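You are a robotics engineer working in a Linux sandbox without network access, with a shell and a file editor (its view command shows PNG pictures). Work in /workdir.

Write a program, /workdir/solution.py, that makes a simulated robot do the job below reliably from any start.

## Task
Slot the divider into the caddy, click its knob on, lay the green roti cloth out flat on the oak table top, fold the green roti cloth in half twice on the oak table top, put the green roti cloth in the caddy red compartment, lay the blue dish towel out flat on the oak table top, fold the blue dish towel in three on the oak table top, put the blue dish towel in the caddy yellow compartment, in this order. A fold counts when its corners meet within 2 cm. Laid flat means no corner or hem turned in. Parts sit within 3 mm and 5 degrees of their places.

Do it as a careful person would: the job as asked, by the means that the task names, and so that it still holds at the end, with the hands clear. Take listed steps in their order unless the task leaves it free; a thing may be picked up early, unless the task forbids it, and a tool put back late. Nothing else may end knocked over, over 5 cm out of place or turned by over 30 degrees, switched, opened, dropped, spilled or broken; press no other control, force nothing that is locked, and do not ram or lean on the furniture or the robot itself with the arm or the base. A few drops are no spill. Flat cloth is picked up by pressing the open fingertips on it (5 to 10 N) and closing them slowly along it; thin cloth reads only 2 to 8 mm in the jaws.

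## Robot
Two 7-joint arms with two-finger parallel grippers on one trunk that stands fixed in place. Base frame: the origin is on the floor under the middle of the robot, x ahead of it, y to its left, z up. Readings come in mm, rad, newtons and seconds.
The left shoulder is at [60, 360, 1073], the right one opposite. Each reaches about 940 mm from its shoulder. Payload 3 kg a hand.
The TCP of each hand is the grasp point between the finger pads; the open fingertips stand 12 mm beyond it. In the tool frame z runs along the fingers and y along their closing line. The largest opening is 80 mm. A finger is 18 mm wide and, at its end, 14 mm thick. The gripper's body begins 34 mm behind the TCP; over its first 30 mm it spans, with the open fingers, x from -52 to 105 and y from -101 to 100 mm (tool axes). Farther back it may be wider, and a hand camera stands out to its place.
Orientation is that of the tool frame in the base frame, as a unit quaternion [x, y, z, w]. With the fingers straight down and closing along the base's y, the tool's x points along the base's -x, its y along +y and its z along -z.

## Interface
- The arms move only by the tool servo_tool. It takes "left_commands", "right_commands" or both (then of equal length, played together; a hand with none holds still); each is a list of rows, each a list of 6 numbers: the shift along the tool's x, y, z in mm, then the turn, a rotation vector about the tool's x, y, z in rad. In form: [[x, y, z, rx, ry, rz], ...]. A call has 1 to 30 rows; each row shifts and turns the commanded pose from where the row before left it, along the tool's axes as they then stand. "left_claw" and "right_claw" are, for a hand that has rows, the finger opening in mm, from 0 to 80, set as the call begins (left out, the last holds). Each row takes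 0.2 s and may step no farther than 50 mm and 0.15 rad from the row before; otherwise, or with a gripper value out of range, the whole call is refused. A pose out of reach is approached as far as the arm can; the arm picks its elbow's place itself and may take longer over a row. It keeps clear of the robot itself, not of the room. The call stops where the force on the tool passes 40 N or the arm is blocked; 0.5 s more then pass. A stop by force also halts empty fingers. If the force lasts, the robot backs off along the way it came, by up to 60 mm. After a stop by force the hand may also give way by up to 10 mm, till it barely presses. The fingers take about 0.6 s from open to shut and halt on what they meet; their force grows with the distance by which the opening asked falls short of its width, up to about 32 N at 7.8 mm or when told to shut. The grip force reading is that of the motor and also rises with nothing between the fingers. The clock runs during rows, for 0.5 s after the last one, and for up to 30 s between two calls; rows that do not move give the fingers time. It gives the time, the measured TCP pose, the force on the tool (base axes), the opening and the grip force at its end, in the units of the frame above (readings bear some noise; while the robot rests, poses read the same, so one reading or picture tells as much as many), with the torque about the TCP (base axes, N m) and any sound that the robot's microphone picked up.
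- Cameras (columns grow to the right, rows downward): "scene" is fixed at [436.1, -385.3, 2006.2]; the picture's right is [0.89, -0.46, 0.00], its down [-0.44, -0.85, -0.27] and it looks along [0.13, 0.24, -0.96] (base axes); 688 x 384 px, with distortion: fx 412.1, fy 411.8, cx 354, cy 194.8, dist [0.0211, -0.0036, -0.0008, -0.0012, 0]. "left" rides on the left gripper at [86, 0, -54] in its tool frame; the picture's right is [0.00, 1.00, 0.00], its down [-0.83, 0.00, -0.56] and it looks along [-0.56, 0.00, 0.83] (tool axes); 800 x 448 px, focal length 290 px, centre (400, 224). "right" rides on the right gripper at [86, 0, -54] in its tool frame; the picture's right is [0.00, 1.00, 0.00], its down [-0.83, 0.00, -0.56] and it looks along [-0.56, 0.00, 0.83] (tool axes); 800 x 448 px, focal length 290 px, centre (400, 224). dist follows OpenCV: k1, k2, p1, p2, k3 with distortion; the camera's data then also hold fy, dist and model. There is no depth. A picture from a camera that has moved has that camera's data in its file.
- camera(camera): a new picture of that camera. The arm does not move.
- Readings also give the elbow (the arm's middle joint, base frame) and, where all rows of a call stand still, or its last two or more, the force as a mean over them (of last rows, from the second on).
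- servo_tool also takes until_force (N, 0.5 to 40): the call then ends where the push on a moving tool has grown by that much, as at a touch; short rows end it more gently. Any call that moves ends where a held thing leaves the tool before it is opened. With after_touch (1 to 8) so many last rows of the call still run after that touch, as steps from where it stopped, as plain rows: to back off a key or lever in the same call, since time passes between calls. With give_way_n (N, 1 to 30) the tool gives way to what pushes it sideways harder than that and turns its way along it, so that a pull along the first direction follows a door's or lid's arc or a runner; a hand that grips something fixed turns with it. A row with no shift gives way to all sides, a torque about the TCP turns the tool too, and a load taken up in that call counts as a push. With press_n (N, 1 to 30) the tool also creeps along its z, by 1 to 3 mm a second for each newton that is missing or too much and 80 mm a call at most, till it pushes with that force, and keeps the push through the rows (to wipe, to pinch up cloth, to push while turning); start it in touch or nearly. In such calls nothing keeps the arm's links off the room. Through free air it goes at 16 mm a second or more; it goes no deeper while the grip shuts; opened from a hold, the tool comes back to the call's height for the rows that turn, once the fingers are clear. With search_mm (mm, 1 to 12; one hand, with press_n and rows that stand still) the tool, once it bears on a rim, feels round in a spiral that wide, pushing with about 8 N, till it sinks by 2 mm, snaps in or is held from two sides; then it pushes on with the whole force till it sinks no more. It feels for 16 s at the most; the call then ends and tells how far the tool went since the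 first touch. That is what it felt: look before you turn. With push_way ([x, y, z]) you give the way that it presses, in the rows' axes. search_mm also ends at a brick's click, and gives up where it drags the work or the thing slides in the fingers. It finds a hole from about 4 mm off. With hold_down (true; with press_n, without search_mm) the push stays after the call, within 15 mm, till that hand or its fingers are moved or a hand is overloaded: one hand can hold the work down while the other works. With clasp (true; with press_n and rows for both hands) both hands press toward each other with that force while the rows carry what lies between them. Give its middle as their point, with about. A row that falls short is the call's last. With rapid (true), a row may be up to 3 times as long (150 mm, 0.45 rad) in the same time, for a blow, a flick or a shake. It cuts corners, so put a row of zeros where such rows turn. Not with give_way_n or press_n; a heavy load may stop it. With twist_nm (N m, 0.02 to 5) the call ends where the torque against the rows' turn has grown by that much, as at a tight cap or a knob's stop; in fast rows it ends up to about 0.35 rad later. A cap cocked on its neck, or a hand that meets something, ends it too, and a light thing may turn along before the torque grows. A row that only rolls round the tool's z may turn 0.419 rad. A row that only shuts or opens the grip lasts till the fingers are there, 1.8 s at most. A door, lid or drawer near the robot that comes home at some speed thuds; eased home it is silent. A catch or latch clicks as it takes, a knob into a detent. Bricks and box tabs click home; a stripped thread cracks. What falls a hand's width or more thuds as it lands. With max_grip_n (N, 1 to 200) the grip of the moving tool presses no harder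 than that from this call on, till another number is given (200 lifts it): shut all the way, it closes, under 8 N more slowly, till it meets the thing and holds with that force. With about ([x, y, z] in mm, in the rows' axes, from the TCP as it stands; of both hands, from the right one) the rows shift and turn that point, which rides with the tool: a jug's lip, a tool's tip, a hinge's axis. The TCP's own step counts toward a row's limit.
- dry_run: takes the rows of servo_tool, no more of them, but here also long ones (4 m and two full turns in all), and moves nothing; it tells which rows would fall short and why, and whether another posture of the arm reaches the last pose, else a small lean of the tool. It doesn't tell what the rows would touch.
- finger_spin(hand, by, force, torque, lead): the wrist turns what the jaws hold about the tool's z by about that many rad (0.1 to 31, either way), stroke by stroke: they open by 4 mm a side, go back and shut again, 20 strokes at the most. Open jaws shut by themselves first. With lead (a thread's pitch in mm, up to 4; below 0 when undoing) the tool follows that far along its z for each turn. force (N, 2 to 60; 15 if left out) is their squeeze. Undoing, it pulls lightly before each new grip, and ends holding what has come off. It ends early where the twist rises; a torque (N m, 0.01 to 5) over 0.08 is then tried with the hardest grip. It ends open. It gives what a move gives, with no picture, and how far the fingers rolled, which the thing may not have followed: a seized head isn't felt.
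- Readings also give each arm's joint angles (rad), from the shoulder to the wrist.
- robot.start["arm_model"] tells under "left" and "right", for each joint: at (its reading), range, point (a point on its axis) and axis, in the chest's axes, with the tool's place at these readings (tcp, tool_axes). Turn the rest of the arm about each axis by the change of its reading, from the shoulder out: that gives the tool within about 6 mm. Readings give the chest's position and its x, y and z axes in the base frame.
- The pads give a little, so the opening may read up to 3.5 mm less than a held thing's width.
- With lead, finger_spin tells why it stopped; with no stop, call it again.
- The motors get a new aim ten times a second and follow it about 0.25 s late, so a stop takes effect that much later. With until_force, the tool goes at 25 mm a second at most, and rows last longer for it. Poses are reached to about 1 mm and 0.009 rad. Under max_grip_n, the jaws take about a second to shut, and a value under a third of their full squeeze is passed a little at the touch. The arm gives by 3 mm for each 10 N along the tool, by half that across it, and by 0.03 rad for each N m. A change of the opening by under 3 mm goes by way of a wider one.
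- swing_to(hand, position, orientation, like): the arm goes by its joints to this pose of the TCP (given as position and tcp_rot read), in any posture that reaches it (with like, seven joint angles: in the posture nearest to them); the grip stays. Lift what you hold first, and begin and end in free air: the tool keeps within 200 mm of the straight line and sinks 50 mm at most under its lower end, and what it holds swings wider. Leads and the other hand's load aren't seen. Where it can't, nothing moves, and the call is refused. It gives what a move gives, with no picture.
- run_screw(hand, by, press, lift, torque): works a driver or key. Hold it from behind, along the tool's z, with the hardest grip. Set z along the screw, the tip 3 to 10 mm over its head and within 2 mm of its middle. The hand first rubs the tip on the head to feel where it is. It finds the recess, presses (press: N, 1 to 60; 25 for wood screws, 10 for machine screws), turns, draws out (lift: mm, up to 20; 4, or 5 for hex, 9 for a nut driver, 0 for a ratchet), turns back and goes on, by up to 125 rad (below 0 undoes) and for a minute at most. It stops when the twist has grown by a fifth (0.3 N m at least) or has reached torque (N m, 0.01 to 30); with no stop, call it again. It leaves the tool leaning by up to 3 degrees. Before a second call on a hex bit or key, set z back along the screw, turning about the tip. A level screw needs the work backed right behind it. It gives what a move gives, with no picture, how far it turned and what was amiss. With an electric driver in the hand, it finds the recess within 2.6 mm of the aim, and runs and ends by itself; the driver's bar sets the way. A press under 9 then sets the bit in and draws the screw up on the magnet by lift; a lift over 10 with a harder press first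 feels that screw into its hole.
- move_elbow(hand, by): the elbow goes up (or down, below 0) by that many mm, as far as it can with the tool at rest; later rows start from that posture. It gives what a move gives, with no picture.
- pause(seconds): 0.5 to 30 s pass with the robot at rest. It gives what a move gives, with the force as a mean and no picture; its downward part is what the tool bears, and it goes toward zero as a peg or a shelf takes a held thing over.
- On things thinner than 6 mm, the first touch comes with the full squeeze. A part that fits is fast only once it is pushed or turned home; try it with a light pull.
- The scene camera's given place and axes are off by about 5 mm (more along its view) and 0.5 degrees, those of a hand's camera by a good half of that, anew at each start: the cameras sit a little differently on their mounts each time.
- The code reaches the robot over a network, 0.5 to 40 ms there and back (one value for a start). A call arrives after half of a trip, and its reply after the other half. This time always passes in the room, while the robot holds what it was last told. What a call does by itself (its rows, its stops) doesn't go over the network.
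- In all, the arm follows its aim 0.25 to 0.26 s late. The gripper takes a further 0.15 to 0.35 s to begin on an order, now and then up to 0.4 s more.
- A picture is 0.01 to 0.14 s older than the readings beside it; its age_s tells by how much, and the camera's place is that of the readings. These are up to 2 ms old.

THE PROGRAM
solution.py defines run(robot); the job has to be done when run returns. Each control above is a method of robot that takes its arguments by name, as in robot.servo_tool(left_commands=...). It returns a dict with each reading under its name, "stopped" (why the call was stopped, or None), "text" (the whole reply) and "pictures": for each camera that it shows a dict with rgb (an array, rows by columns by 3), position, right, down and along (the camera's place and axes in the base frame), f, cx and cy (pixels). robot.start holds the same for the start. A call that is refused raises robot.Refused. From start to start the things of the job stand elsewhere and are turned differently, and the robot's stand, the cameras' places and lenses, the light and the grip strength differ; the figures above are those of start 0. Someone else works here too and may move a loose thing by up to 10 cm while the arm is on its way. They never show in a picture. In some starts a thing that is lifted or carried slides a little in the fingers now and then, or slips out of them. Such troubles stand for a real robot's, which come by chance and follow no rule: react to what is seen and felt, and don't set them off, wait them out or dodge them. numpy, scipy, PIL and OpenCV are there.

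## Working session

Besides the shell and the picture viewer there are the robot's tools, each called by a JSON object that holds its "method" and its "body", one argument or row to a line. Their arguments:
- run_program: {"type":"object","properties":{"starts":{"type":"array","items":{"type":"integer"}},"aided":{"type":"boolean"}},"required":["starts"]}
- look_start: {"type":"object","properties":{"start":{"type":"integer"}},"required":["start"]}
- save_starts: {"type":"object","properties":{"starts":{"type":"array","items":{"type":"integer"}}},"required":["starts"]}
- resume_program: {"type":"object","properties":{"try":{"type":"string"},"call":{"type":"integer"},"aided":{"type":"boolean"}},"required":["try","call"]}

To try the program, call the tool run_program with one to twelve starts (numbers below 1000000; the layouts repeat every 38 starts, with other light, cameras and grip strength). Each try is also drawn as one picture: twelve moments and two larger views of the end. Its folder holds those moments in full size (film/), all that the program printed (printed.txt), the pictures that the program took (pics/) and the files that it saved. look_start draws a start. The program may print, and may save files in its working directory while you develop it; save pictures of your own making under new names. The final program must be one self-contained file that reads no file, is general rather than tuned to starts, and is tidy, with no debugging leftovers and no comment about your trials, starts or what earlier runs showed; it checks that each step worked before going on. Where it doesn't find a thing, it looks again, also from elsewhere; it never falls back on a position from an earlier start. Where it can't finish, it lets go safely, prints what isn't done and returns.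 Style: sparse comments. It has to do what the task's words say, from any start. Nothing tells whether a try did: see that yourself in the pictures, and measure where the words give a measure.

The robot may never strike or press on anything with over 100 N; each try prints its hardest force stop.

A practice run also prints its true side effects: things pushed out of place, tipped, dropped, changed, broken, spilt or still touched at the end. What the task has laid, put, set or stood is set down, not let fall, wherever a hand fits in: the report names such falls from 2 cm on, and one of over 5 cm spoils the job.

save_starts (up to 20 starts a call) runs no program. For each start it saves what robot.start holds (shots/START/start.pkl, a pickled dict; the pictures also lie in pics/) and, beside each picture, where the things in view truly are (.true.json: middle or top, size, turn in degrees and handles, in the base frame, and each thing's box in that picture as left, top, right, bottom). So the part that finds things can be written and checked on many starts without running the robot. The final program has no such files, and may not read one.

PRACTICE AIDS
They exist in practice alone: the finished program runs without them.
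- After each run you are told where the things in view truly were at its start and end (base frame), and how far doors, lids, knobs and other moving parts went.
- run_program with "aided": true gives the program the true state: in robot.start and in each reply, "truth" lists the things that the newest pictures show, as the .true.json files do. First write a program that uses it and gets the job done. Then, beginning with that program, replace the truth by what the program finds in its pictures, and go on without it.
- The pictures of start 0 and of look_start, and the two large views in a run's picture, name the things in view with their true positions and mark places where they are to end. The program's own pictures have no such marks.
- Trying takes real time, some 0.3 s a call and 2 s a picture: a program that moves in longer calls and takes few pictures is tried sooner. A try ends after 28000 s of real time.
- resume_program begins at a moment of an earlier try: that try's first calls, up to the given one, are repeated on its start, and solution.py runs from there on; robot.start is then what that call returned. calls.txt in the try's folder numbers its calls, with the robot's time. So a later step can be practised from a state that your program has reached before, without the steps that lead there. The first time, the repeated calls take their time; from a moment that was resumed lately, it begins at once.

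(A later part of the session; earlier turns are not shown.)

```bash
cd /workdir; ls; ls dev runs; wc -l dev/*.py; cat dev/build.sh; cat dev/p0_core.py
```

```text
__pycache__
dev
pics
runs
shots
solution.py
start0
view
dev:
build.sh
crop.py
lg.sh
mock.py
mos.py
old_p3_v1.py
p0_core.py
p1_sheet.py
p1_solid.py
p2_rigid.py
p3_cloth.py
seq.py
summ.py
t_col.py
t_lib.py
t_quad.py
x1.py
x10.py
x11.py
x12.py
x2.py
x3.py
x4.py
x5.py
x6.py
x7.py
x8.py
x9.py
x_base.py
x_dbg.py
x_id.py
x_ops.py
x_sheet.py

runs:
002_start1
004_start0
005_start0
006_start0
006_start1
006_start10
006_start6
007_start0
007_start2
007_start21
007_start3
007_start30
007_start4
007_start5
007_start8
008_start0
008_start15
008_start2
008_start20
008_start21
008_start22
008_start3
008_start30
008_start36
008_start4
008_start5
008_start8
009_start36
010_start0
010_start15
010_start2
010_start20
010_start21
010_start22
010_start3
010_start30
010_start36
010_start4
010_start5
010_start8
011_start0
011_start15
011_start2
011_start20
011_start21
011_start22
011_start3
011_start30
011_start36
011_start4
011_start5
011_start8
012_start0
012_start15
012_start2
012_start20
012_start21
012_start22
012_start3
012_start30
012_start36
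012_start4
012_start5
012_start8
013_start0
013_start1
013_start2
013_start3
013_start4
013_start5
014_start0
014_start15
014_start2
014_start20
014_start22
014_start3
014_start30
014_start36
014_start4
014_start5
014_start6
014_start8
015_start38
015_start41
015_start44
015_start57
016_start42
016_start47
016_start48
016_start56
016_start60
016_start64
016_start67
016_start69
    11 dev/crop.py
    49 dev/mock.py
    17 dev/mos.py
   272 dev/old_p3_v1.py
   267 dev/p0_core.py
   105 dev/p1_sheet.py
   193 dev/p1_solid.py
   289 dev/p2_rigid.py
   313 dev/p3_cloth.py
    12 dev/seq.py
    16 dev/summ.py
    23 dev/t_col.py
    25 dev/t_lib.py
     9 dev/t_quad.py
    18 dev/x1.py
    38 dev/x10.py
   139 dev/x11.py
    15 dev/x12.py
    49 dev/x2.py
    70 dev/x3.py
   222 dev/x4.py
   130 dev/x5.py
    44 dev/x6.py
    94 dev/x7.py
   174 dev/x8.py
   228 dev/x9.py
    89 dev/x_base.py
    40 dev/x_dbg.py
     8 dev/x_id.py
    52 dev/x_ops.py
   125 dev/x_sheet.py
  3136 total
#!/bin/bash
# usage: [FINAL=1] build.sh part...
cd /workdir/dev
if [ -n "$FINAL" ]; then cat "$@" | grep -v '#dbg$' > ../solution.py; else cat "$@" > ../solution.py; fi
python -m py_compile ../solution.py && wc -l ../solution.py
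import math

import cv2
import numpy as np
from scipy import ndimage, optimize
from scipy.spatial.transform import Rotation as Rot

HANDS = ('left', 'right')
OTHER = {'left': 'right', 'right': 'left'}
SIDE = {'left': 1, 'right': -1}
UP = np.array([0.0, 0.0, 1.0])
DOWN = np.diag([-1.0, 1.0, -1.0])
CAMERA_AT = np.array([86.0, 0.0, -54.0])
TIP = 12.0
TOP = 730.0
STRETCH = 708.0


class Trouble(Exception):
    pass


def vec(*a):
    return np.array(a, float)


def at(p, z):
    return vec(p[0], p[1], z)


def norm(v):
    return float(np.linalg.norm(v))


def unit(v):
    return np.asarray(v, float) / (norm(v) + 1e-12)


def heading(v):
    return math.atan2(v[1], v[0])


def way(a):
    return vec(math.cos(a), math.sin(a))


def perp(v):
    return vec(-v[1], v[0])


def wrap(a, period=2 * math.pi):
    return (a + period / 2) % period - period / 2


def turn(axis, angle):
    return Rot.from_rotvec(unit(axis) * angle).as_matrix()


def tool(yaw=0.0, lean=0.0, toward=None):
    """Fingers down, camera looking toward yaw; the fingers then lean to that heading or to `toward`."""
    t = yaw if toward is None else toward
    return turn(vec(math.sin(t), -math.cos(t), 0), lean) @ turn(UP, yaw) @ DOWN


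def yaw_of(R):
    M = R @ DOWN
    return math.atan2(M[1, 0] - M[0, 1], M[0, 0] + M[1, 1])


def disc(r):
    return cv2.getStructuringElement(cv2.MORPH_ELLIPSE, (2 * int(r) + 1,) * 2)


def morph(mask, op, r):
    return cv2.morphologyEx(mask.astype(np.uint8), op, disc(r)) > 0


def blur(img, sigma):
    return cv2.GaussianBlur(img.astype(np.float32), (0, 0), sigma)


class View:
    """A hand camera's picture, with the camera's pose corrected by its mount error."""

    def __init__(self, pic, tcp, width, mount):
        self.rgb = pic['rgb']
        self.f, self.centre = pic['f'], vec(pic['cx'], pic['cy']) - 0.5
        self.told = np.array(pic['position'], float), np.array([pic['right'], pic['down'], pic['along']], float).T
        self.tcp, self.width = tcp, width
        self.remount(mount)

    def remount(self, mount):
        p, A = self.told
        self.origin, self.axes = p + A @ mount[:3], A @ Rot.from_rotvec(mount[3:6]).as_matrix()

    def project(self, P):
        c = (np.asarray(P, float) - self.origin) @ self.axes
        return np.where(c[..., 2:] > 5, self.centre + self.f * c[..., :2] / np.maximum(c[..., 2:], 5), -1e4)

    def ray(self, uv):
        q = (np.asarray(uv, float) - self.centre) / self.f
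        return np.concatenate([q, np.ones_like(q[..., :1])], -1) @ self.axes.T

    def hit(self, uv, z):
        d = self.ray(uv)
        return self.origin + d * (z - self.origin[2]) / np.minimum(d[..., 2:], -1e-3)

    def clear(self, uv):
        """Pixels inside the picture that the fingers do not cover."""
        h, w = self.rgb.shape[:2]
        u, v = uv[..., 0], uv[..., 1]
        side = np.abs(u - self.centre[0])
        free = (v < 290) | (side < 1.35 * self.width - 18) | (side > 1.5 * self.width + 62 + 0.9 * (v - 290))
        return free & (u > 1) & (u < w - 2) & (v > 1) & (v < h - 2)

    def plan(self, lo, hi, z, cell=1.0):
        """The picture laid on the level z: columns run along x from lo, rows along y."""
        X, Y = np.meshgrid(np.arange(lo[0], hi[0], cell), np.arange(lo[1], hi[1], cell))
        uv = self.project(np.dstack([X, Y, np.full_like(X, z)])).astype(np.float32)
        return cv2.remap(self.rgb, uv, None, cv2.INTER_LINEAR), self.clear(uv)


class Arms:
    def __init__(self, robot):
        self.robot = robot
        self.read = robot.start
        self.aim = {h: self.pose(h) for h in HANDS}
        self.mount = {h: np.zeros(6) for h in HANDS}
        chest = np.array(robot.start['chest position'], float)
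        self.shoulder = {h: chest + robot.start['arm_model'][h]['point'][0] for h in HANDS}

    def pose(self, h):
        return np.array(self.read[h + '_position'], float), Rot.from_quat(self.read[h + '_tcp_rot']).as_matrix()

    def width(self, h):
        return self.read[h + '_width']

    def force(self, h):
        return np.array(self.read.get(h + '_mean force', self.read[h + '_ft_force']), float)

    def wrist(self, h, p, R):
        back = p - 207 * R[:, 2]
        out = back - self.shoulder[h]
        return back - 88 * unit(out - R[:, 2] * (out @ R[:, 2]))

    def spare(self, h, p, R):
        """How much reach is left at this pose."""
        d = norm(self.wrist(h, p, R) - self.shoulder[h])
        return min(STRETCH - d, d - 235)

    def roll(self, h, p, R):
        """The last joint's turn away from the middle of its range."""
        return wrap(yaw_of(R) - heading(p - self.shoulder[h]) + SIDE[h] * 0.785)

    def radius(self, h, p):
        return norm(p[:2] - self.shoulder[h][:2])

    def line(self, h, a, b, step=48.0, rows=1):
        (p, R), (q, S) = a, b
        swing = wrap(heading(q - self.shoulder[h]) - heading(p - self.shoulder[h]))
        spin = self.roll(h, q, S) - self.roll(h, p, R) + swing
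        leans = [Rot.from_matrix(M @ (turn(UP, yaw_of(M)) @ DOWN).T).as_rotvec() for M in (R, S)]
        n = max(rows, math.ceil(max(norm(q - p) / step, math.hypot(spin, norm(leans[1] - leans[0])) / 0.135)))
        return [(p + (q - p) * t, Rot.from_rotvec(leans[0] * (1 - t) + leans[1] * t).as_matrix()
                 @ turn(UP, yaw_of(R) + spin * t) @ DOWN) for t in np.arange(1, n + 1) / n]

    def route(self, stops, step=48.0):
        """Row-by-row poses through stops, each a dict of hand: pose; the hands keep pace."""
        now = {h: self.aim[h] for stop in stops for h in stop}
        paths = {h: [] for h in now}
        for stop in filter(None, stops):
            goal = {**now, **stop}
            n = max(len(self.line(h, now[h], goal[h], step)) for h in now)
            for h in now:
                paths[h] += self.line(h, now[h], goal[h], step, n)
            now = goal
        return paths

    def rows(self, h, path):
        out = []
        for (p, R), (q, S) in zip([self.aim[h]] + path, path):
            out.append([float(v) for v in np.r_[R.T @ (q - p), Rot.from_matrix(R.T @ S).as_rotvec()]])
        return out

    def play(self, paths, claw=None, **options):
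        """Run the paths; True if they were run to their end."""
        for k in range(0, len(next(iter(paths.values()))), 30):
            args = dict(options)
            for h, path in paths.items():
                args[h + '_commands'] = self.rows(h, path[k:k + 30])
                opening = claw.get(h) if isinstance(claw, dict) else claw
                if opening is not None and k == 0:
                    args[h + '_claw'] = float(opening)
            self.read = self.robot.servo_tool(**args)
            done = not self.read['stopped'] and 'out of reach' not in self.read['text']
            for h, path in paths.items():
                exact = done and 'press_n' not in options
                p, R = path[k:k + 30][-1]
                q, S = self.pose(h)
                self.aim[h] = (p if exact else q), (R if exact or Rot.from_matrix(R.T @ S).magnitude() < 0.025 else S)
            if not done:
                say(self, 'ended')  #dbg
                return False
        return True

    def move(self, *stops, step=48.0, **options):
        if not self.play(self.route(stops, step), **options):
            raise Trouble(self.read['stopped'] or 'a pose was out of reach')

    def feel(self, stop, newtons, step=10.0):
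        """Move toward stop until something pushes back; True if it did."""
        return not self.play(self.route([stop], step), until_force=newtons) and bool(self.read['stopped'])

    def corrected(self, h, pose):
        """The pose to ask for so that the hand, with its present error, gets to this one."""
        (p, R), (q, S) = self.aim[h], self.pose(h)
        return pose[0] + p - q, R @ S.T @ pose[1]

    def steer(self, h, pose, newtons):
        return self.feel({h: self.corrected(h, pose)}, newtons, 5.0)

    def can(self, *stops):
        paths = self.route(stops, 120.0)
        every = -(-len(next(iter(paths.values()))) // 30)
        args = {h + '_commands': self.rows(h, path[::-every][::-1]) for h, path in paths.items()}
        text = self.robot.dry_run(**args)['text']
        if 'fall short' in text: log('dry', text[:300])  #dbg
        return 'fall short' not in text

    def rise(self, height=125):
        return {h: (at(p, max(TOP + height, p[2])), R) for h, (p, R) in self.aim.items()}

    def shifted(self, hands, by):
        return {h: (self.aim[h][0] + by, self.aim[h][1]) for h in hands}

    def hold(self, hands, rows=1, **options):
        return self.play({h: [self.aim[h]] * rows for h in hands}, **options)

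    def stretched(self, h, p, R, most=0.35):
        """The pose, leaning outward as far as the reach calls for."""
        axis = np.cross(p - self.shoulder[h], UP)
        for lean in np.arange(0, most + 0.01, 0.025):
            S = turn(axis, lean) @ R
            if self.spare(h, p, S) > 6:
                break
        return p, S

    def nearer(self, h, p, R):
        """The pose, drawn toward the middle of the hand's reach as far as need be."""
        home = self.shoulder[h] + vec(500, 0, 0)
        while self.spare(h, p, R) < 12 and norm((home - p)[:2]) > 20:
            p = p + at(10 * unit((home - p)[:2]), 0)
        return p, R

    def untwist(self, h, p, R):
        """Swing to a pose in the plain elbow-up posture."""
        like = [-SIDE[h] * heading(p - self.shoulder[h]), 0.1, 0.0, 2.1, 0.0, 0.95, SIDE[h] * self.roll(h, p, R) - 0.785]
        self.read = self.robot.swing_to(hand=h, position=p.tolist(), orientation=Rot.from_matrix(R).as_quat().tolist(), like=like)
        self.aim[h] = self.pose(h)
        say(self, 'untwist')  #dbg

    def look(self, h):
        reply = self.robot.camera(camera=h)
        self.truth = reply.get('truth')  #dbg
        view = View(reply['pictures'][h], self.pose(h), self.width(h), self.mount[h])
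        keep(view, h)  #dbg
        return view
```

```bash
cd /workdir; cat dev/p2_rigid.py; cat dev/x12.py; cat dev/x_dbg.py
```

```text
PARK = {'left': (vec(500, 440, 980), tool(-0.9)), 'right': (vec(480, -420, 960), tool(0.9))}
HAND = np.array([[x, y, z] for x in np.linspace(-52, 105, 7) for y in np.linspace(-100, 100, 9) for z in (-34, -64)
                 if abs(x) < 30 or abs(y) < 55])


def eye(place, R):
    """The pose that brings the hand's camera to this place."""
    return place - R @ CAMERA_AT, R


def lengthways(pose):
    return pose[1][:, 0] * np.sign(pose[1][1, 0])


class Bench:
    """The table and the caddy on it, and the fitting of the caddy's parts by the right hand."""

    def __init__(self, arms):
        self.arms = arms
        self.holder = self.knob = None
        self.views = []

    def inside(self, x, y, z):
        return self.caddy[0] + self.caddy[1] @ vec(x, y, z)

    def watch(self):
        """Where the left hand sees the slot from the side."""
        return eye(self.inside(0, 440, 185), tool(-math.pi / 2, 0.62))

    def find_caddy(self):
        a, above = self.arms, vec(440, -330)
        for elsewhere in (vec(600, -250), vec(400, -450), vec(450, -150), vec(600, -450)):
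            a.move(a.rise(200), {'right': eye(at(above, TOP + 450), tool(0, -0.3)), 'left': eye(vec(480, 330, TOP + 470), tool(0, -0.35))}, claw=80)
            view = a.look('right')
            rough = spot_caddy(view, TOP)
            pose, share = standing([view], CADDY, rough) if rough else (None, 0)
            log('find caddy', share * 100, pose and pose[0])  #dbg
            if share > 0.8:
                self.caddy = pose
                return view
            centred = rough and rough[0][:2] - vec(90, 0)
            above = centred if rough and norm(centred - above) > 30 else elsewhere
        raise Trouble('the caddy is not in sight')

    def survey(self):
        """Find the table and the caddy, and learn from the caddy how the hand cameras sit."""
        a = self.arms
        views = {'right': [self.find_caddy()], 'left': [a.look('left')]}
        for stop in ({'right': (self.inside(30, -110, 230), tool(1.57)), 'left': a.stretched('left', self.inside(0, 230, 250), tool(-1.57))},
                     {'right': (self.inside(60, 0, 240), tool(3.0, -0.15)), 'left': self.watch()}):
            a.move(stop)
            for h in HANDS:
                views[h].append(a.look(h))
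        rough = self.caddy

        def place(x):
            for h, mount in zip(HANDS, (x[4:10], x[10:])):
                a.mount[h] = mount
                for view in views[h]:
                    view.remount(mount)
            return nudged(rough, x[:3], UP * x[3])
        spread = np.r_[10, 10, 0.3, 0.03, np.tile(np.repeat([3, 0.005], 3), 2)]
        self.caddy, share = align(views['left'][1:] + views['right'], CADDY, place, spread, (16, 10, 6, 4, 2.5))
        log('caddy', self.caddy[0], yaw_of(self.caddy[1] @ DOWN) * 573, share * 100, *[m * np.repeat([1, 57.3], 3) for m in a.mount.values()])  #dbg
        if share < 0.7:
            raise Trouble('the views of the caddy do not agree')
        self.table = spot_table([views[h][0] for h in HANDS], self.caddy)
        self.views = views['right'] + views['left']
        self.knob = self.sighted(KNOB, self.views)

    def refit(self, view):
        """Follow the caddy, which slides easily; False if it is not where it was."""
        pose, share = standing([view], CADDY, self.caddy, reaches=(5, 3, 2.5))
        log('refit', pose[0] * 10, yaw_of(pose[1] @ DOWN) * 573, share * 100)  #dbg
        if share > 0.45 and (norm(pose[0] - self.caddy[0]) > 0.5 or abs(yaw_of(pose[1] @ self.caddy[1].T @ DOWN)) > 0.004):
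            self.caddy = pose
        return share > 0.45

    def side_view(self):
        """The left camera's view of the slot, with the caddy found anew if it has been moved."""
        a = self.arms
        view = a.look('left')
        if not self.refit(view):
            a.move({'left': eye(vec(480, self.caddy[0][1] + 400, TOP + 430), tool(-math.pi / 2, 0))})
            above = a.look('left')
            rough = spot_caddy(above, self.caddy[0][2])
            self.caddy = standing([above], CADDY, rough)[0] if rough else self.caddy
            a.move({'left': self.watch()})
            view = a.look('left')
            if not self.refit(view):
                raise Trouble('the caddy is lost from sight')
        return view

    def sighted(self, shape, views):
        spot, reaches = (spot_knob, (6, 4, 2.5)) if shape is KNOB else (spot_divider, (40, 20, 10, 6, 4, 2.5))
        for view in views:
            fits = [standing([view], shape, pose, reaches=reaches) for pose in spot(view, self.caddy)]
            fits = [(pose, share) for pose, share in fits if share > 0.8 and (abs(pose[0][:2] - self.table) < TABLE).all()]
            log('sighted', *[(int(100 * s), p[0].round(1).tolist()) for p, s in fits])  #dbg
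            if fits:
                return max(fits, key=lambda fit: fit[1])[0]

    def search(self, shape):
        """Look for a thing that stands on the table, from one place after another."""
        a = self.arms
        for place in ((-20, -130, 340), (0, -300, 330), (0, 30, 300), (-200, -50, 400), (-200, -350, 400)):
            a.move(a.rise(), {'right': a.nearer('right', *eye(at(self.table, TOP) + place, tool(0, -0.2))), 'left': PARK['left']}, claw=80)
            pose = self.sighted(shape, [a.look('right')])
            if pose:
                return pose
        raise Trouble('it is not standing anywhere in sight')

    def room(self, p, R):
        """How far the hand's body stays from the table, the wall behind it and the things on it."""
        P = p + HAND @ R.T
        gaps = [P[:, 2] - TOP, self.table[0] + TABLE[0] - 5 - P[:, 0]]
        for thing, half in ((self.caddy, at(HALF, RIM + 1)), (self.holder, vec(110, 30, -9)), (self.knob, vec(25, 25, 13))):
            if thing:
                gaps.append((abs((P - thing[0]) @ thing[1]) * vec(1, 1, 0) + (P[:, 2:] - thing[0][2]) * UP - half).max(1))
        return np.min(gaps)

    def easiest(self, ways):
        """Of grips with their costs, the cheapest that is in reach and has room on its way in."""
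        best = math.inf, None
        for cost, p, R in sorted(ways, key=lambda w: w[0]):
            cost += max(0, 4 - self.arms.spare('right', p, R))
            if cost < best[0]:
                cost += max(0, 6 - min(self.room(p - back * R[:, 2], R) for back in (0, 20, 40))) / 3
                best = min(best, (cost, (p, R)), key=lambda b: b[0])
        return best[1]

    def divider_grip(self, pose):
        along, ways = lengthways(pose), []
        for roll in np.arange(0, 0.7, 0.025):
            for pitch in (0, -0.1, 0.1, -0.2, 0.2):
                R = turn(along, -roll) @ turn(np.cross(UP, along), pitch) @ tool(heading(along))
                ways += [(5 * roll + abs(pitch) + abs(shift) / 90, pose[0] + shift * along + UP * (BOARD[2] - 10 + 6 * roll), R) for shift in range(-75, 76, 15)]
        return self.easiest(ways)

    def knob_grip(self, pose):
        p = pose[0] + UP * 9.5
        out = heading(p - self.arms.shoulder['right'])
        return self.easiest([(lean + abs(yaw) / 30, p, tool(out + yaw, lean, out)) for yaw in (0, -0.8, 0.8, 1.57, 2.35, math.pi)
                             for lean in (np.arange(0, 0.95, 0.05) if yaw in (0, math.pi) else [0])])

    def take(self, shape, pose, grip, opening, width):
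        """Close in on a thing, look again, grip it and ease it up; gives its pose and the hand's, or None."""
        a = self.arms
        for height in (110, 60):
            p, R = grip(pose)
            a.move(a.rise() if height > 100 else {}, {'right': (p - height * R[:, 2], R), 'left': PARK['left']}, claw=80)
            pose, share = standing([a.look('right')], shape, pose, reaches=(14, 8, 5, 3))
            log('close', pose[0] * 10, share * 100)  #dbg
            truth(a, 'near', pose)  #dbg
            if share < 0.5:
                return None
        p, R = grip(pose)
        a.move({'right': (p - 30 * R[:, 2], R)}, claw=opening)
        if a.feel({'right': (p, R)}, 6):
            a.move({'right': (p - 60 * R[:, 2], R)})
            return None
        a.steer('right', (p, R), 6)
        a.hold(['right'], 1, claw=0)
        say(a, 'gripped')  #dbg
        hand = a.pose('right')
        if abs(a.width('right') - width) < 4:
            a.play(a.route([{'right': (p - 28 * R[:, 2], R)}], 10))
            say(a, 'lifted')  #dbg
        if abs(a.width('right') - width) < 4:
            a.move({'right': (at(p - 60 * R[:, 2], TOP + 135), R)}, step=30)
            return pose, hand

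    def in_hand(self, shape, local, views, spread):
        """Where the held thing now sits in the right hand's frame."""
        hand = self.arms.pose('right')
        pose, share = edgewise(views, shape, carried(hand, local), hand[1][:, 1], spread, reaches=(16, 10, 6, 4, 2.5))
        found = carried(inverse(hand), pose)
        log('in hand', found[0] * 10, 'moved', (found[0] - local[0]) * 10, Rot.from_matrix(found[1] @ local[1].T).as_rotvec() * 573, share * 100)  #dbg
        truth(self.arms, 'held', pose)  #dbg
        return found if share > 0.25 else local

    def bringing(self, local, x, y, z, slant=np.eye(3)):
        """The right hand's pose that brings the held thing to this place in the caddy."""
        return carried((self.inside(x, y, z), self.caddy[1] @ slant), inverse(local))

    def let_go(self, opening, lower=False):
        a = self.arms
        if lower and 4 < a.width('right') < 30:
            a.feel({'right': (at(a.aim['right'][0], TOP + 20), a.aim['right'][1])}, 4)
        a.hold(['right'], 1, claw=opening)
        a.move(a.shifted(['right'], UP * 90))

    def sits(self, shape, height):
        """Whether the left camera sees this part level in the middle of the slot, at this height."""
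        self.arms.move({'left': self.watch()})
        view = self.side_view()
        home = self.inside(0, SLOT, height), self.caddy[1]
        pose, share = align([view], shape, lambda x: nudged(home, UP * x[0], home[1][:, 1] * x[1]), vec(8, 0.1), (6, 4, 2.5))
        log('sits', (pose[0] - home[0]) * 10, pose[1][2, 0] * 573, share * 100)  #dbg
        truth(self.arms, 'seated', pose)  #dbg
        return share > 0.4 and norm(pose[0] - home[0]) < 2.5 and abs(pose[1][2, 0]) < (0.15 if shape is KNOB else 0.015)

    def insert(self, local):
        """Work the near end in between its ribs, draw it up to the wall, then work the far end in."""
        a = self.arms
        sway = np.tile([0, 0.5, 1, 0.5, 0, -0.5, -1, -0.5], 2)

        def to(x, near, far, near_aside=0.0, far_aside=0.0):
            slant = turn(UP, (far_aside - near_aside) / (2 * BOARD[0])) @ turn(vec(0, 1, 0), (near - far) / (2 * BOARD[0]))
            return self.bringing(local, x, SLOT + (near_aside + far_aside) / 2, RIM + BOARD[2] + (near + far) / 2, slant)
        for attempt in range(6):
            a.play(a.route([{'right': to(0, 20, 20), 'left': self.watch()}]))
            if a.width('right') < 4:
                return False
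            local = self.in_hand(DIVIDER, local, [self.side_view()], vec(8, 8, 0.1))
            wide = 2.5 + 0.5 * attempt
            a.play(a.route([{'right': to(2.2, 6, 12)}, {'right': to(2.2, -2, 5)}], 6))
            a.play({'right': [to(2.2, z, 5, y, y) for z, y in zip(np.linspace(-3, -11, 16), wide * sway)]
                    + [to(x, -11, 5) for x in (2.2, 0.5, -1.2)] + [to(-1.2, -11, z) for z in (2, -1)]}, until_force=20)
            say(a, 'dipped')  #dbg
            a.play(a.route([{'right': to(-1, -12, z, 0, y)} for z, y in zip(np.linspace(-3, -12, 16), (wide + 0.5) * sway)] + [{'right': to(0, -14, -14)}]), until_force=20)
            say(a, 'level')  #dbg
            local = self.in_hand(DIVIDER, local, [self.side_view()], vec(8, 8, 0.1))
            p, R = carried(a.pose('right'), local)
            log('ends', p[2] + vec(-1, 1) * BOARD[0] * R[2, 0] - self.inside(0, 0, RIM + BOARD[2])[2])  #dbg
            if p[2] + BOARD[0] * abs(R[2, 0]) < self.inside(0, 0, RIM + BOARD[2] - 8)[2]:
                bottom = to(0, FLOOR - RIM, FLOOR - RIM)
                for newtons in (6, 10, 15):
                    a.feel({'right': (bottom[0] - 2 * UP, bottom[1])}, newtons, 5)
                    say(a, 'down')  #dbg
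                    if a.pose('right')[0][2] < bottom[0][2] + 2.5:
                        return True
            print('RETRY', end=' ')  #dbg
        return False

    def slot_divider(self):
        pose = self.sighted(DIVIDER_ON_OAK, self.views)
        for _ in range(4):
            taken = self.take(DIVIDER_ON_OAK, pose or self.search(DIVIDER_ON_OAK), self.divider_grip, 36, 8)
            if taken:
                self.holder, (p, R) = taken
                along = lengthways(self.holder)
                upright = turn(along, -math.asin(R[2, 1] * np.sign(np.cross(UP, along) @ R[:, 1]))) @ R
                local = carried(inverse((p, upright)), (self.holder[0], turn(UP, heading(along))))
                self.insert((local[0] * vec(1, 0, 1), local[1]))
            self.let_go(36, lower=bool(taken) and self.arms.pose('right')[0][2] > TOP + 60)
            if taken and self.sits(DIVIDER, FLOOR + BOARD[2]):
                return
            print('AGAIN', end=' ')  #dbg
            pose = None
        raise Trouble('it would not go in')

    def push_on(self, local):
        """Bring the knob over the peg and push till it clicks."""
        a = self.arms
        for dx, dy in ((0, 0), (0, 0), (2, 0), (-2, 0), (0, 2), (0, -2)):
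            to = lambda z: self.bringing(local, dx, SLOT + dy, ON_PEG + z)
            a.play(a.route([{'right': to(30), 'left': self.watch()}]))
            if a.width('right') < 18:
                return False
            local = self.in_hand(KNOB, local, [self.side_view(), a.look('right')], vec(2, 2, 0.02))
            a.play(a.route([{'right': to(16)}], 6))
            for newtons in (6, 14):
                a.steer('right', to(-3), newtons)
                say(a, 'push')  #dbg
                if 'snap' in a.read['text']:
                    return True
                if a.pose('right')[0][2] > to(6)[0][2]:
                    break
            print('RETRY', end=' ')  #dbg
        return False

    def click_knob(self):
        pose, self.knob = self.knob, None
        for _ in range(4):
            taken = self.take(KNOB, pose or self.search(KNOB), self.knob_grip, 48, 24.5)
            clicked = False
            if taken:
                pose, hand = taken
                local = carried(inverse(hand), (pose[0], turn(UP, wrap(yaw_of(hand[1]), math.pi))))
                clicked = self.push_on((local[0] * vec(1, 0, 1), local[1]))
            self.let_go(50, lower=bool(taken) and not clicked)
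            if taken and self.sits(KNOB, ON_PEG) or clicked:
                return
            print('AGAIN', end=' ')  #dbg
            pose = None
        raise Trouble('it would not click on')


def run(robot):
    t0 = time.time()
    a = Arms(robot)
    b = Bench(a)
    try:
        b.survey()
        b.slot_divider()
        print('divider', a.read['clock'], end=' ')
        b.click_knob()
        print('knob', a.read['clock'], end=' ')
    except Trouble as e:
        print('TROUBLE', e)
    print('real', round(time.time() - t0))


import time, pickle  #dbg
LOG = open('log.txt', 'w')  #dbg
COUNT = [0]  #dbg
def log(*a):  #dbg
    print(*[np.round(x, 1).tolist() if isinstance(x, (np.ndarray, float)) else x for x in a], file=LOG, flush=True)  #dbg
def say(arms, tag):  #dbg
    r = arms.read  #dbg
    log(tag, 't', r['clock'], [l for l in r['text'].split('\n') if not l.startswith(('left_', 'right_', 'chest', 'clock')) and 'joints allow' not in l], *[(h[0], r[h + '_position'], r[h + '_ft_force'], r[h + '_width']) for h in HANDS])  #dbg
def snap(arms, h, tag):  #dbg
    COUNT[0] += 1  #dbg
    cv2.imwrite('c%03d_%s.png' % (COUNT[0], tag), arms.robot.camera(camera=h)['pictures'][h]['rgb'][:, :, ::-1])  #dbg
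def draw(s, tag, marks=(), view=None):  #dbg
    COUNT[0] += 1  #dbg
    im = np.ascontiguousarray(np.clip(s.img[:, :, ::-1] * (190.0 / np.percentile(s.img[s.img[..., 0] > 0][:, 0], 70)), 0, 255).astype(np.uint8))  #dbg
    pt = lambda p: tuple(int(round(v)) for v in p[:2] - s.lo)  #dbg
    for k0, m in s.hems:  #dbg
        cv2.polylines(im, [np.int32((s.rim - s.lo - 3 * s.inward)[(k0 + np.arange(m)) % len(s.rim)])], False, (0, 255, 255), 1)  #dbg
    for c in s.corners:  #dbg
        cv2.circle(im, pt(c.point), int(2 + 8 * c.square), (0, 0, 255), 1)  #dbg
    for p in marks:  #dbg
        cv2.circle(im, pt(p), 4, (255, 0, 255), -1)  #dbg
    cv2.imwrite('s%03d_%s.png' % (COUNT[0], tag), np.ascontiguousarray(im.transpose(1, 0, 2)[::-1, ::-1]))  #dbg
    if getattr(s, 'dump', None):  #dbg
        pickle.dump(s.dump, open('v%03d.pkl' % COUNT[0], 'wb'))  #dbg
def dump(a, h, tag):  #dbg
    COUNT[0] += 1  #dbg
    v = a.look(h)  #dbg
    cv2.imwrite('c%03d_%s.png' % (COUNT[0], tag), v.rgb[:, :, ::-1])  #dbg
    pickle.dump({k: x for k, x in v.__dict__.items() if k != 'rgb'}, open('c%03d_%s.pkl' % (COUNT[0], tag), 'wb'))  #dbg
LOOKS = [0]  #dbg
def keep(view, h):  #dbg
    LOOKS[0] += 1  #dbg
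    log('look', LOOKS[0], h)  #dbg
    pickle.dump({k: x for k, x in view.__dict__.items() if k != 'rgb'}, open('k%03d_%s.pkl' % (LOOKS[0], h), 'wb'))  #dbg
def truth(a, tag, pose):  #dbg
    for t in getattr(a, 'truth', None) or []:  #dbg
        if t['name'] in ('caddy divider', 'divider knob', 'linen caddy', 'divider holder'): log('   true', tag, t['name'], t['centre'], t['yaw'], t['tilt'], t['foot_top_z'])  #dbg
    if pose: log('   mine', tag, pose[0], yaw_of(pose[1] @ DOWN) * 57.3)  #dbg
```

{"method": "run_program", "body": {
  "starts": [42,60,64,67,69,7,9,11],
  "aided": true
}}

```text
start 42: the program ran to its end; ended at 8 s after 8 calls; force stops 0; side effects: none; picture: runs/017_start42/film.png
truly, at the start (base frame, mm): caddy divider middle [688.0, -251.0, 767.0], turned 4.0 degrees; divider knob middle [891.0, -215.0, 742.0], turned 141.0 degrees; green roti cloth middle [405.0, 388.0, 747.0]; oak table top top [630.0, 0.0, 730.0], turned -90.0 degrees; blue dish towel middle [793.0, 269.0, 747.0]; caddy yellow compartment top [480.0, -230.0, 736.0], turned -90.0 degrees; divider holder middle [688.0, -251.0, 741.0], turned -86.0 degrees; linen caddy middle [480.0, -328.0, 755.0], turned -90.0 degrees
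truly, at the end (base frame, mm): caddy divider middle [688.0, -251.0, 767.0], turned 4.0 degrees; divider knob middle [891.0, -215.0, 742.0], turned 141.0 degrees; green roti cloth middle [405.0, 388.0, 747.0]; oak table top top [630.0, 0.0, 730.0], turned -90.0 degrees; caddy red compartment top [480.0, -417.0, 736.0], turned -90.0 degrees; blue dish towel middle [793.0, 269.0, 747.0]; caddy yellow compartment top [480.0, -230.0, 736.0], turned -90.0 degrees; linen caddy middle [480.0, -328.0, 755.0], turned -90.0 degrees; divider holder middle [688.0, -251.0, 741.0], turned -86.0 degrees
TROUBLE the caddy is not in sight
real 15

start 60: the program ran to its end; ended at 77 s after 51 calls; force stops 0; side effects: none; picture: runs/017_start60/film.png
truly, at the start (base frame, mm): caddy divider middle [754.0, -245.0, 767.0], turned -3.0 degrees; divider knob middle [896.0, -84.0, 742.0], turned -88.0 degrees; green roti cloth middle [478.0, 305.0, 746.0]; oak table top top [680.0, -50.0, 730.0], turned -90.0 degrees; caddy red compartment top [530.0, -467.0, 736.0], turned -90.0 degrees; blue dish towel middle [807.0, 215.0, 749.0]; caddy yellow compartment top [530.0, -280.0, 736.0], turned -90.0 degrees; linen caddy middle [530.0, -378.0, 755.0], turned -90.0 degrees; divider holder middle [754.0, -245.0, 741.0], turned -93.0 degrees
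truly, at the end (base frame, mm): caddy divider middle [529.0, -369.0, 767.0], turned -90.0 degrees; divider knob middle [529.0, -369.0, 799.0], turned -107.0 degrees; green roti cloth middle [478.0, 305.0, 746.0]; oak table top top [680.0, -50.0, 730.0], turned -90.0 degrees; blue dish towel middle [807.0, 215.0, 749.0]; caddy yellow compartment top [530.0, -279.0, 736.0], turned -90.0 degrees; linen caddy middle [530.0, -377.0, 755.0], turned -90.0 degrees; divider holder middle [754.0, -245.0, 741.0], turned -93.0 degrees
divider 44.3 knob 76.5 real 203

start 64: the program ran to its end; ended at 82 s after 61 calls; force stops 0; side effects: none; picture: runs/017_start64/film.png
truly, at the start (base frame, mm): caddy divider middle [680.0, -259.0, 767.0], turned 22.0 degrees; divider knob middle [545.0, 30.0, 742.0], turned -40.0 degrees; green roti cloth middle [371.0, 301.0, 745.0]; oak table top top [580.0, -50.0, 730.0], turned -90.0 degrees; caddy red compartment top [430.0, -467.0, 736.0], turned -90.0 degrees; blue dish towel middle [682.0, 216.0, 746.0]; divider holder middle [680.0, -259.0, 741.0], turned -68.0 degrees; linen caddy middle [430.0, -378.0, 755.0], turned -90.0 degrees
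truly, at the end (base frame, mm): caddy divider middle [431.0, -369.0, 767.0], turned -90.0 degrees; divider knob middle [431.0, -369.0, 799.0], turned -82.0 degrees; green roti cloth middle [371.0, 301.0, 745.0]; oak table top top [580.0, -50.0, 730.0], turned -90.0 degrees; caddy red compartment top [430.0, -467.0, 736.0], turned -90.0 degrees; blue dish towel middle [682.0, 216.0, 746.0]; caddy yellow compartment top [430.0, -280.0, 736.0], turned -90.0 degrees; linen caddy middle [430.0, -378.0, 755.0], turned -90.0 degrees; divider holder middle [680.0, -259.0, 741.0], turned -68.0 degrees
divider 44.6 AGAIN knob 82.1 real 224

start 67: the program ran to its end; ended at 10 s after 8 calls; force stops 0; side effects: none; picture: runs/017_start67/film.png
truly, at the start (base frame, mm): caddy divider middle [901.0, -133.0, 767.0], turned 22.0 degrees; divider knob middle [792.0, -43.0, 742.0], turned -105.0 degrees; green roti cloth middle [577.0, 400.0, 749.0]; oak table top top [780.0, 0.0, 730.0], turned -90.0 degrees; caddy red compartment top [630.0, -417.0, 736.0], turned -90.0 degrees; blue dish towel middle [860.0, 339.0, 747.0]; caddy yellow compartment top [630.0, -230.0, 736.0], turned -90.0 degrees; linen caddy middle [630.0, -328.0, 755.0], turned -90.0 degrees; divider holder middle [901.0, -133.0, 741.0], turned -68.0 degrees
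truly, at the end (base frame, mm): caddy divider middle [901.0, -133.0, 767.0], turned 22.0 degrees; divider knob middle [792.0, -43.0, 742.0], turned -105.0 degrees; green roti cloth middle [577.0, 400.0, 749.0]; oak table top top [780.0, 0.0, 730.0], turned -90.0 degrees; caddy red compartment top [630.0, -417.0, 736.0], turned -90.0 degrees; blue dish towel middle [860.0, 339.0, 747.0]; caddy yellow compartment top [630.0, -230.0, 736.0], turned -90.0 degrees; linen caddy middle [630.0, -328.0, 755.0], turned -90.0 degrees
TROUBLE the caddy is not in sight
real 17

start 69: the program ran to its end; ended at 72 s after 54 calls; force stops 0; side effects: none; picture: runs/017_start69/film.png
truly, at the start (base frame, mm): caddy divider middle [873.0, -154.0, 767.0], turned 29.0 degrees; divider knob middle [717.0, 80.0, 742.0], turned -37.0 degrees; green roti cloth middle [532.0, 361.0, 746.0]; oak table top top [680.0, 0.0, 730.0], turned -90.0 degrees; caddy red compartment top [530.0, -417.0, 736.0], turned -90.0 degrees; blue dish towel middle [790.0, 287.0, 750.0]; caddy yellow compartment top [530.0, -230.0, 736.0], turned -90.0 degrees; linen caddy middle [530.0, -328.0, 755.0], turned -90.0 degrees
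truly, at the end (base frame, mm): caddy divider middle [532.0, -322.0, 767.0], turned -90.0 degrees; divider knob middle [532.0, -322.0, 799.0], turned -72.0 degrees; green roti cloth middle [532.0, 361.0, 746.0]; oak table top top [680.0, 0.0, 730.0], turned -90.0 degrees; caddy red compartment top [530.0, -419.0, 736.0], turned -90.0 degrees; blue dish towel middle [790.0, 287.0, 750.0]; caddy yellow compartment top [531.0, -232.0, 736.0], turned -90.0 degrees; linen caddy middle [531.0, -330.0, 755.0], turned -90.0 degrees; divider holder middle [875.0, -150.0, 741.0], turned -62.0 degrees
divider 44.0 RETRY knob 71.8 real 190

start 7: the program ran to its end; ended at 66 s after 49 calls; force stops 0; side effects: none; picture: runs/017_start7/film.png
truly, at the start (base frame, mm): caddy divider middle [757.0, -153.0, 767.0], turned 15.0 degrees; divider knob middle [699.0, 40.0, 742.0], turned 87.0 degrees; green roti cloth middle [451.0, 451.0, 747.0]; oak table top top [630.0, 50.0, 730.0], turned -90.0 degrees; caddy red compartment top [480.0, -367.0, 736.0], turned -90.0 degrees; blue dish towel middle [750.0, 314.0, 747.0]; divider holder middle [757.0, -153.0, 741.0], turned -75.0 degrees; linen caddy middle [480.0, -278.0, 755.0], turned -90.0 degrees
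truly, at the end (base frame, mm): caddy divider middle [481.0, -271.0, 767.0], turned -90.0 degrees; divider knob middle [481.0, -271.0, 799.0], turned 65.0 degrees; green roti cloth middle [451.0, 451.0, 747.0]; oak table top top [630.0, 50.0, 730.0], turned -90.0 degrees; caddy red compartment top [480.0, -368.0, 736.0], turned -90.0 degrees; blue dish towel middle [750.0, 314.0, 747.0]; caddy yellow compartment top [480.0, -181.0, 736.0], turned -90.0 degrees; linen caddy middle [480.0, -278.0, 755.0], turned -90.0 degrees; divider holder middle [757.0, -153.0, 741.0], turned -75.0 degrees
divider 43.5 knob 65.7 real 181

start 9: the program ran to its end; ended at 10 s after 8 calls; force stops 0; side effects: none; picture: runs/017_start9/film.png
truly, at the start (base frame, mm): caddy divider middle [839.0, -167.0, 767.0], turned -11.0 degrees; divider knob middle [749.0, -45.0, 742.0], turned -82.0 degrees; green roti cloth middle [525.0, 403.0, 749.0]; oak table top top [730.0, 50.0, 730.0], turned -90.0 degrees; caddy red compartment top [580.0, -367.0, 736.0], turned -90.0 degrees; blue dish towel middle [785.0, 248.0, 749.0]; caddy yellow compartment top [580.0, -180.0, 736.0], turned -90.0 degrees; linen caddy middle [580.0, -278.0, 755.0], turned -90.0 degrees
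truly, at the end (base frame, mm): caddy divider middle [839.0, -167.0, 767.0], turned -11.0 degrees; divider knob middle [749.0, -45.0, 742.0], turned -82.0 degrees; green roti cloth middle [525.0, 403.0, 749.0]; oak table top top [730.0, 50.0, 730.0], turned -90.0 degrees; caddy red compartment top [580.0, -367.0, 736.0], turned -90.0 degrees; blue dish towel middle [785.0, 248.0, 749.0]; caddy yellow compartment top [580.0, -180.0, 736.0], turned -90.0 degrees; linen caddy middle [580.0, -278.0, 755.0], turned -90.0 degrees
TROUBLE the caddy is not in sight
real 26

start 11: the program ran to its end; ended at 67 s after 49 calls; force stops 0; side effects: none; picture: runs/017_start11/film.png
truly, at the start (base frame, mm): caddy divider middle [796.0, -308.0, 767.0], turned -14.0 degrees; divider knob middle [683.0, -179.0, 742.0], turned -165.0 degrees; green roti cloth middle [513.0, 256.0, 743.0]; oak table top top [680.0, -100.0, 730.0], turned -90.0 degrees; caddy red compartment top [530.0, -517.0, 736.0], turned -90.0 degrees; blue dish towel middle [800.0, 188.0, 749.0]; caddy yellow compartment top [530.0, -330.0, 736.0], turned -90.0 degrees; linen caddy middle [530.0, -428.0, 755.0], turned -90.0 degrees; chilli cup middle [540.0, 575.0, 753.0], turned -90.0 degrees
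truly, at the end (base frame, mm): caddy divider middle [530.0, -420.0, 767.0], turned -90.0 degrees; divider knob middle [530.0, -420.0, 799.0], turned 177.0 degrees; green roti cloth middle [513.0, 256.0, 743.0]; oak table top top [680.0, -100.0, 730.0], turned -90.0 degrees; caddy red compartment top [530.0, -518.0, 736.0], turned -90.0 degrees; blue dish towel middle [800.0, 188.0, 749.0]; caddy yellow compartment top [530.0, -331.0, 736.0], turned -90.0 degrees; linen caddy middle [530.0, -428.0, 755.0], turned -90.0 degrees; divider holder middle [795.0, -308.0, 741.0], turned -104.0 degrees
divider 43.6 knob 66.8 real 181
```

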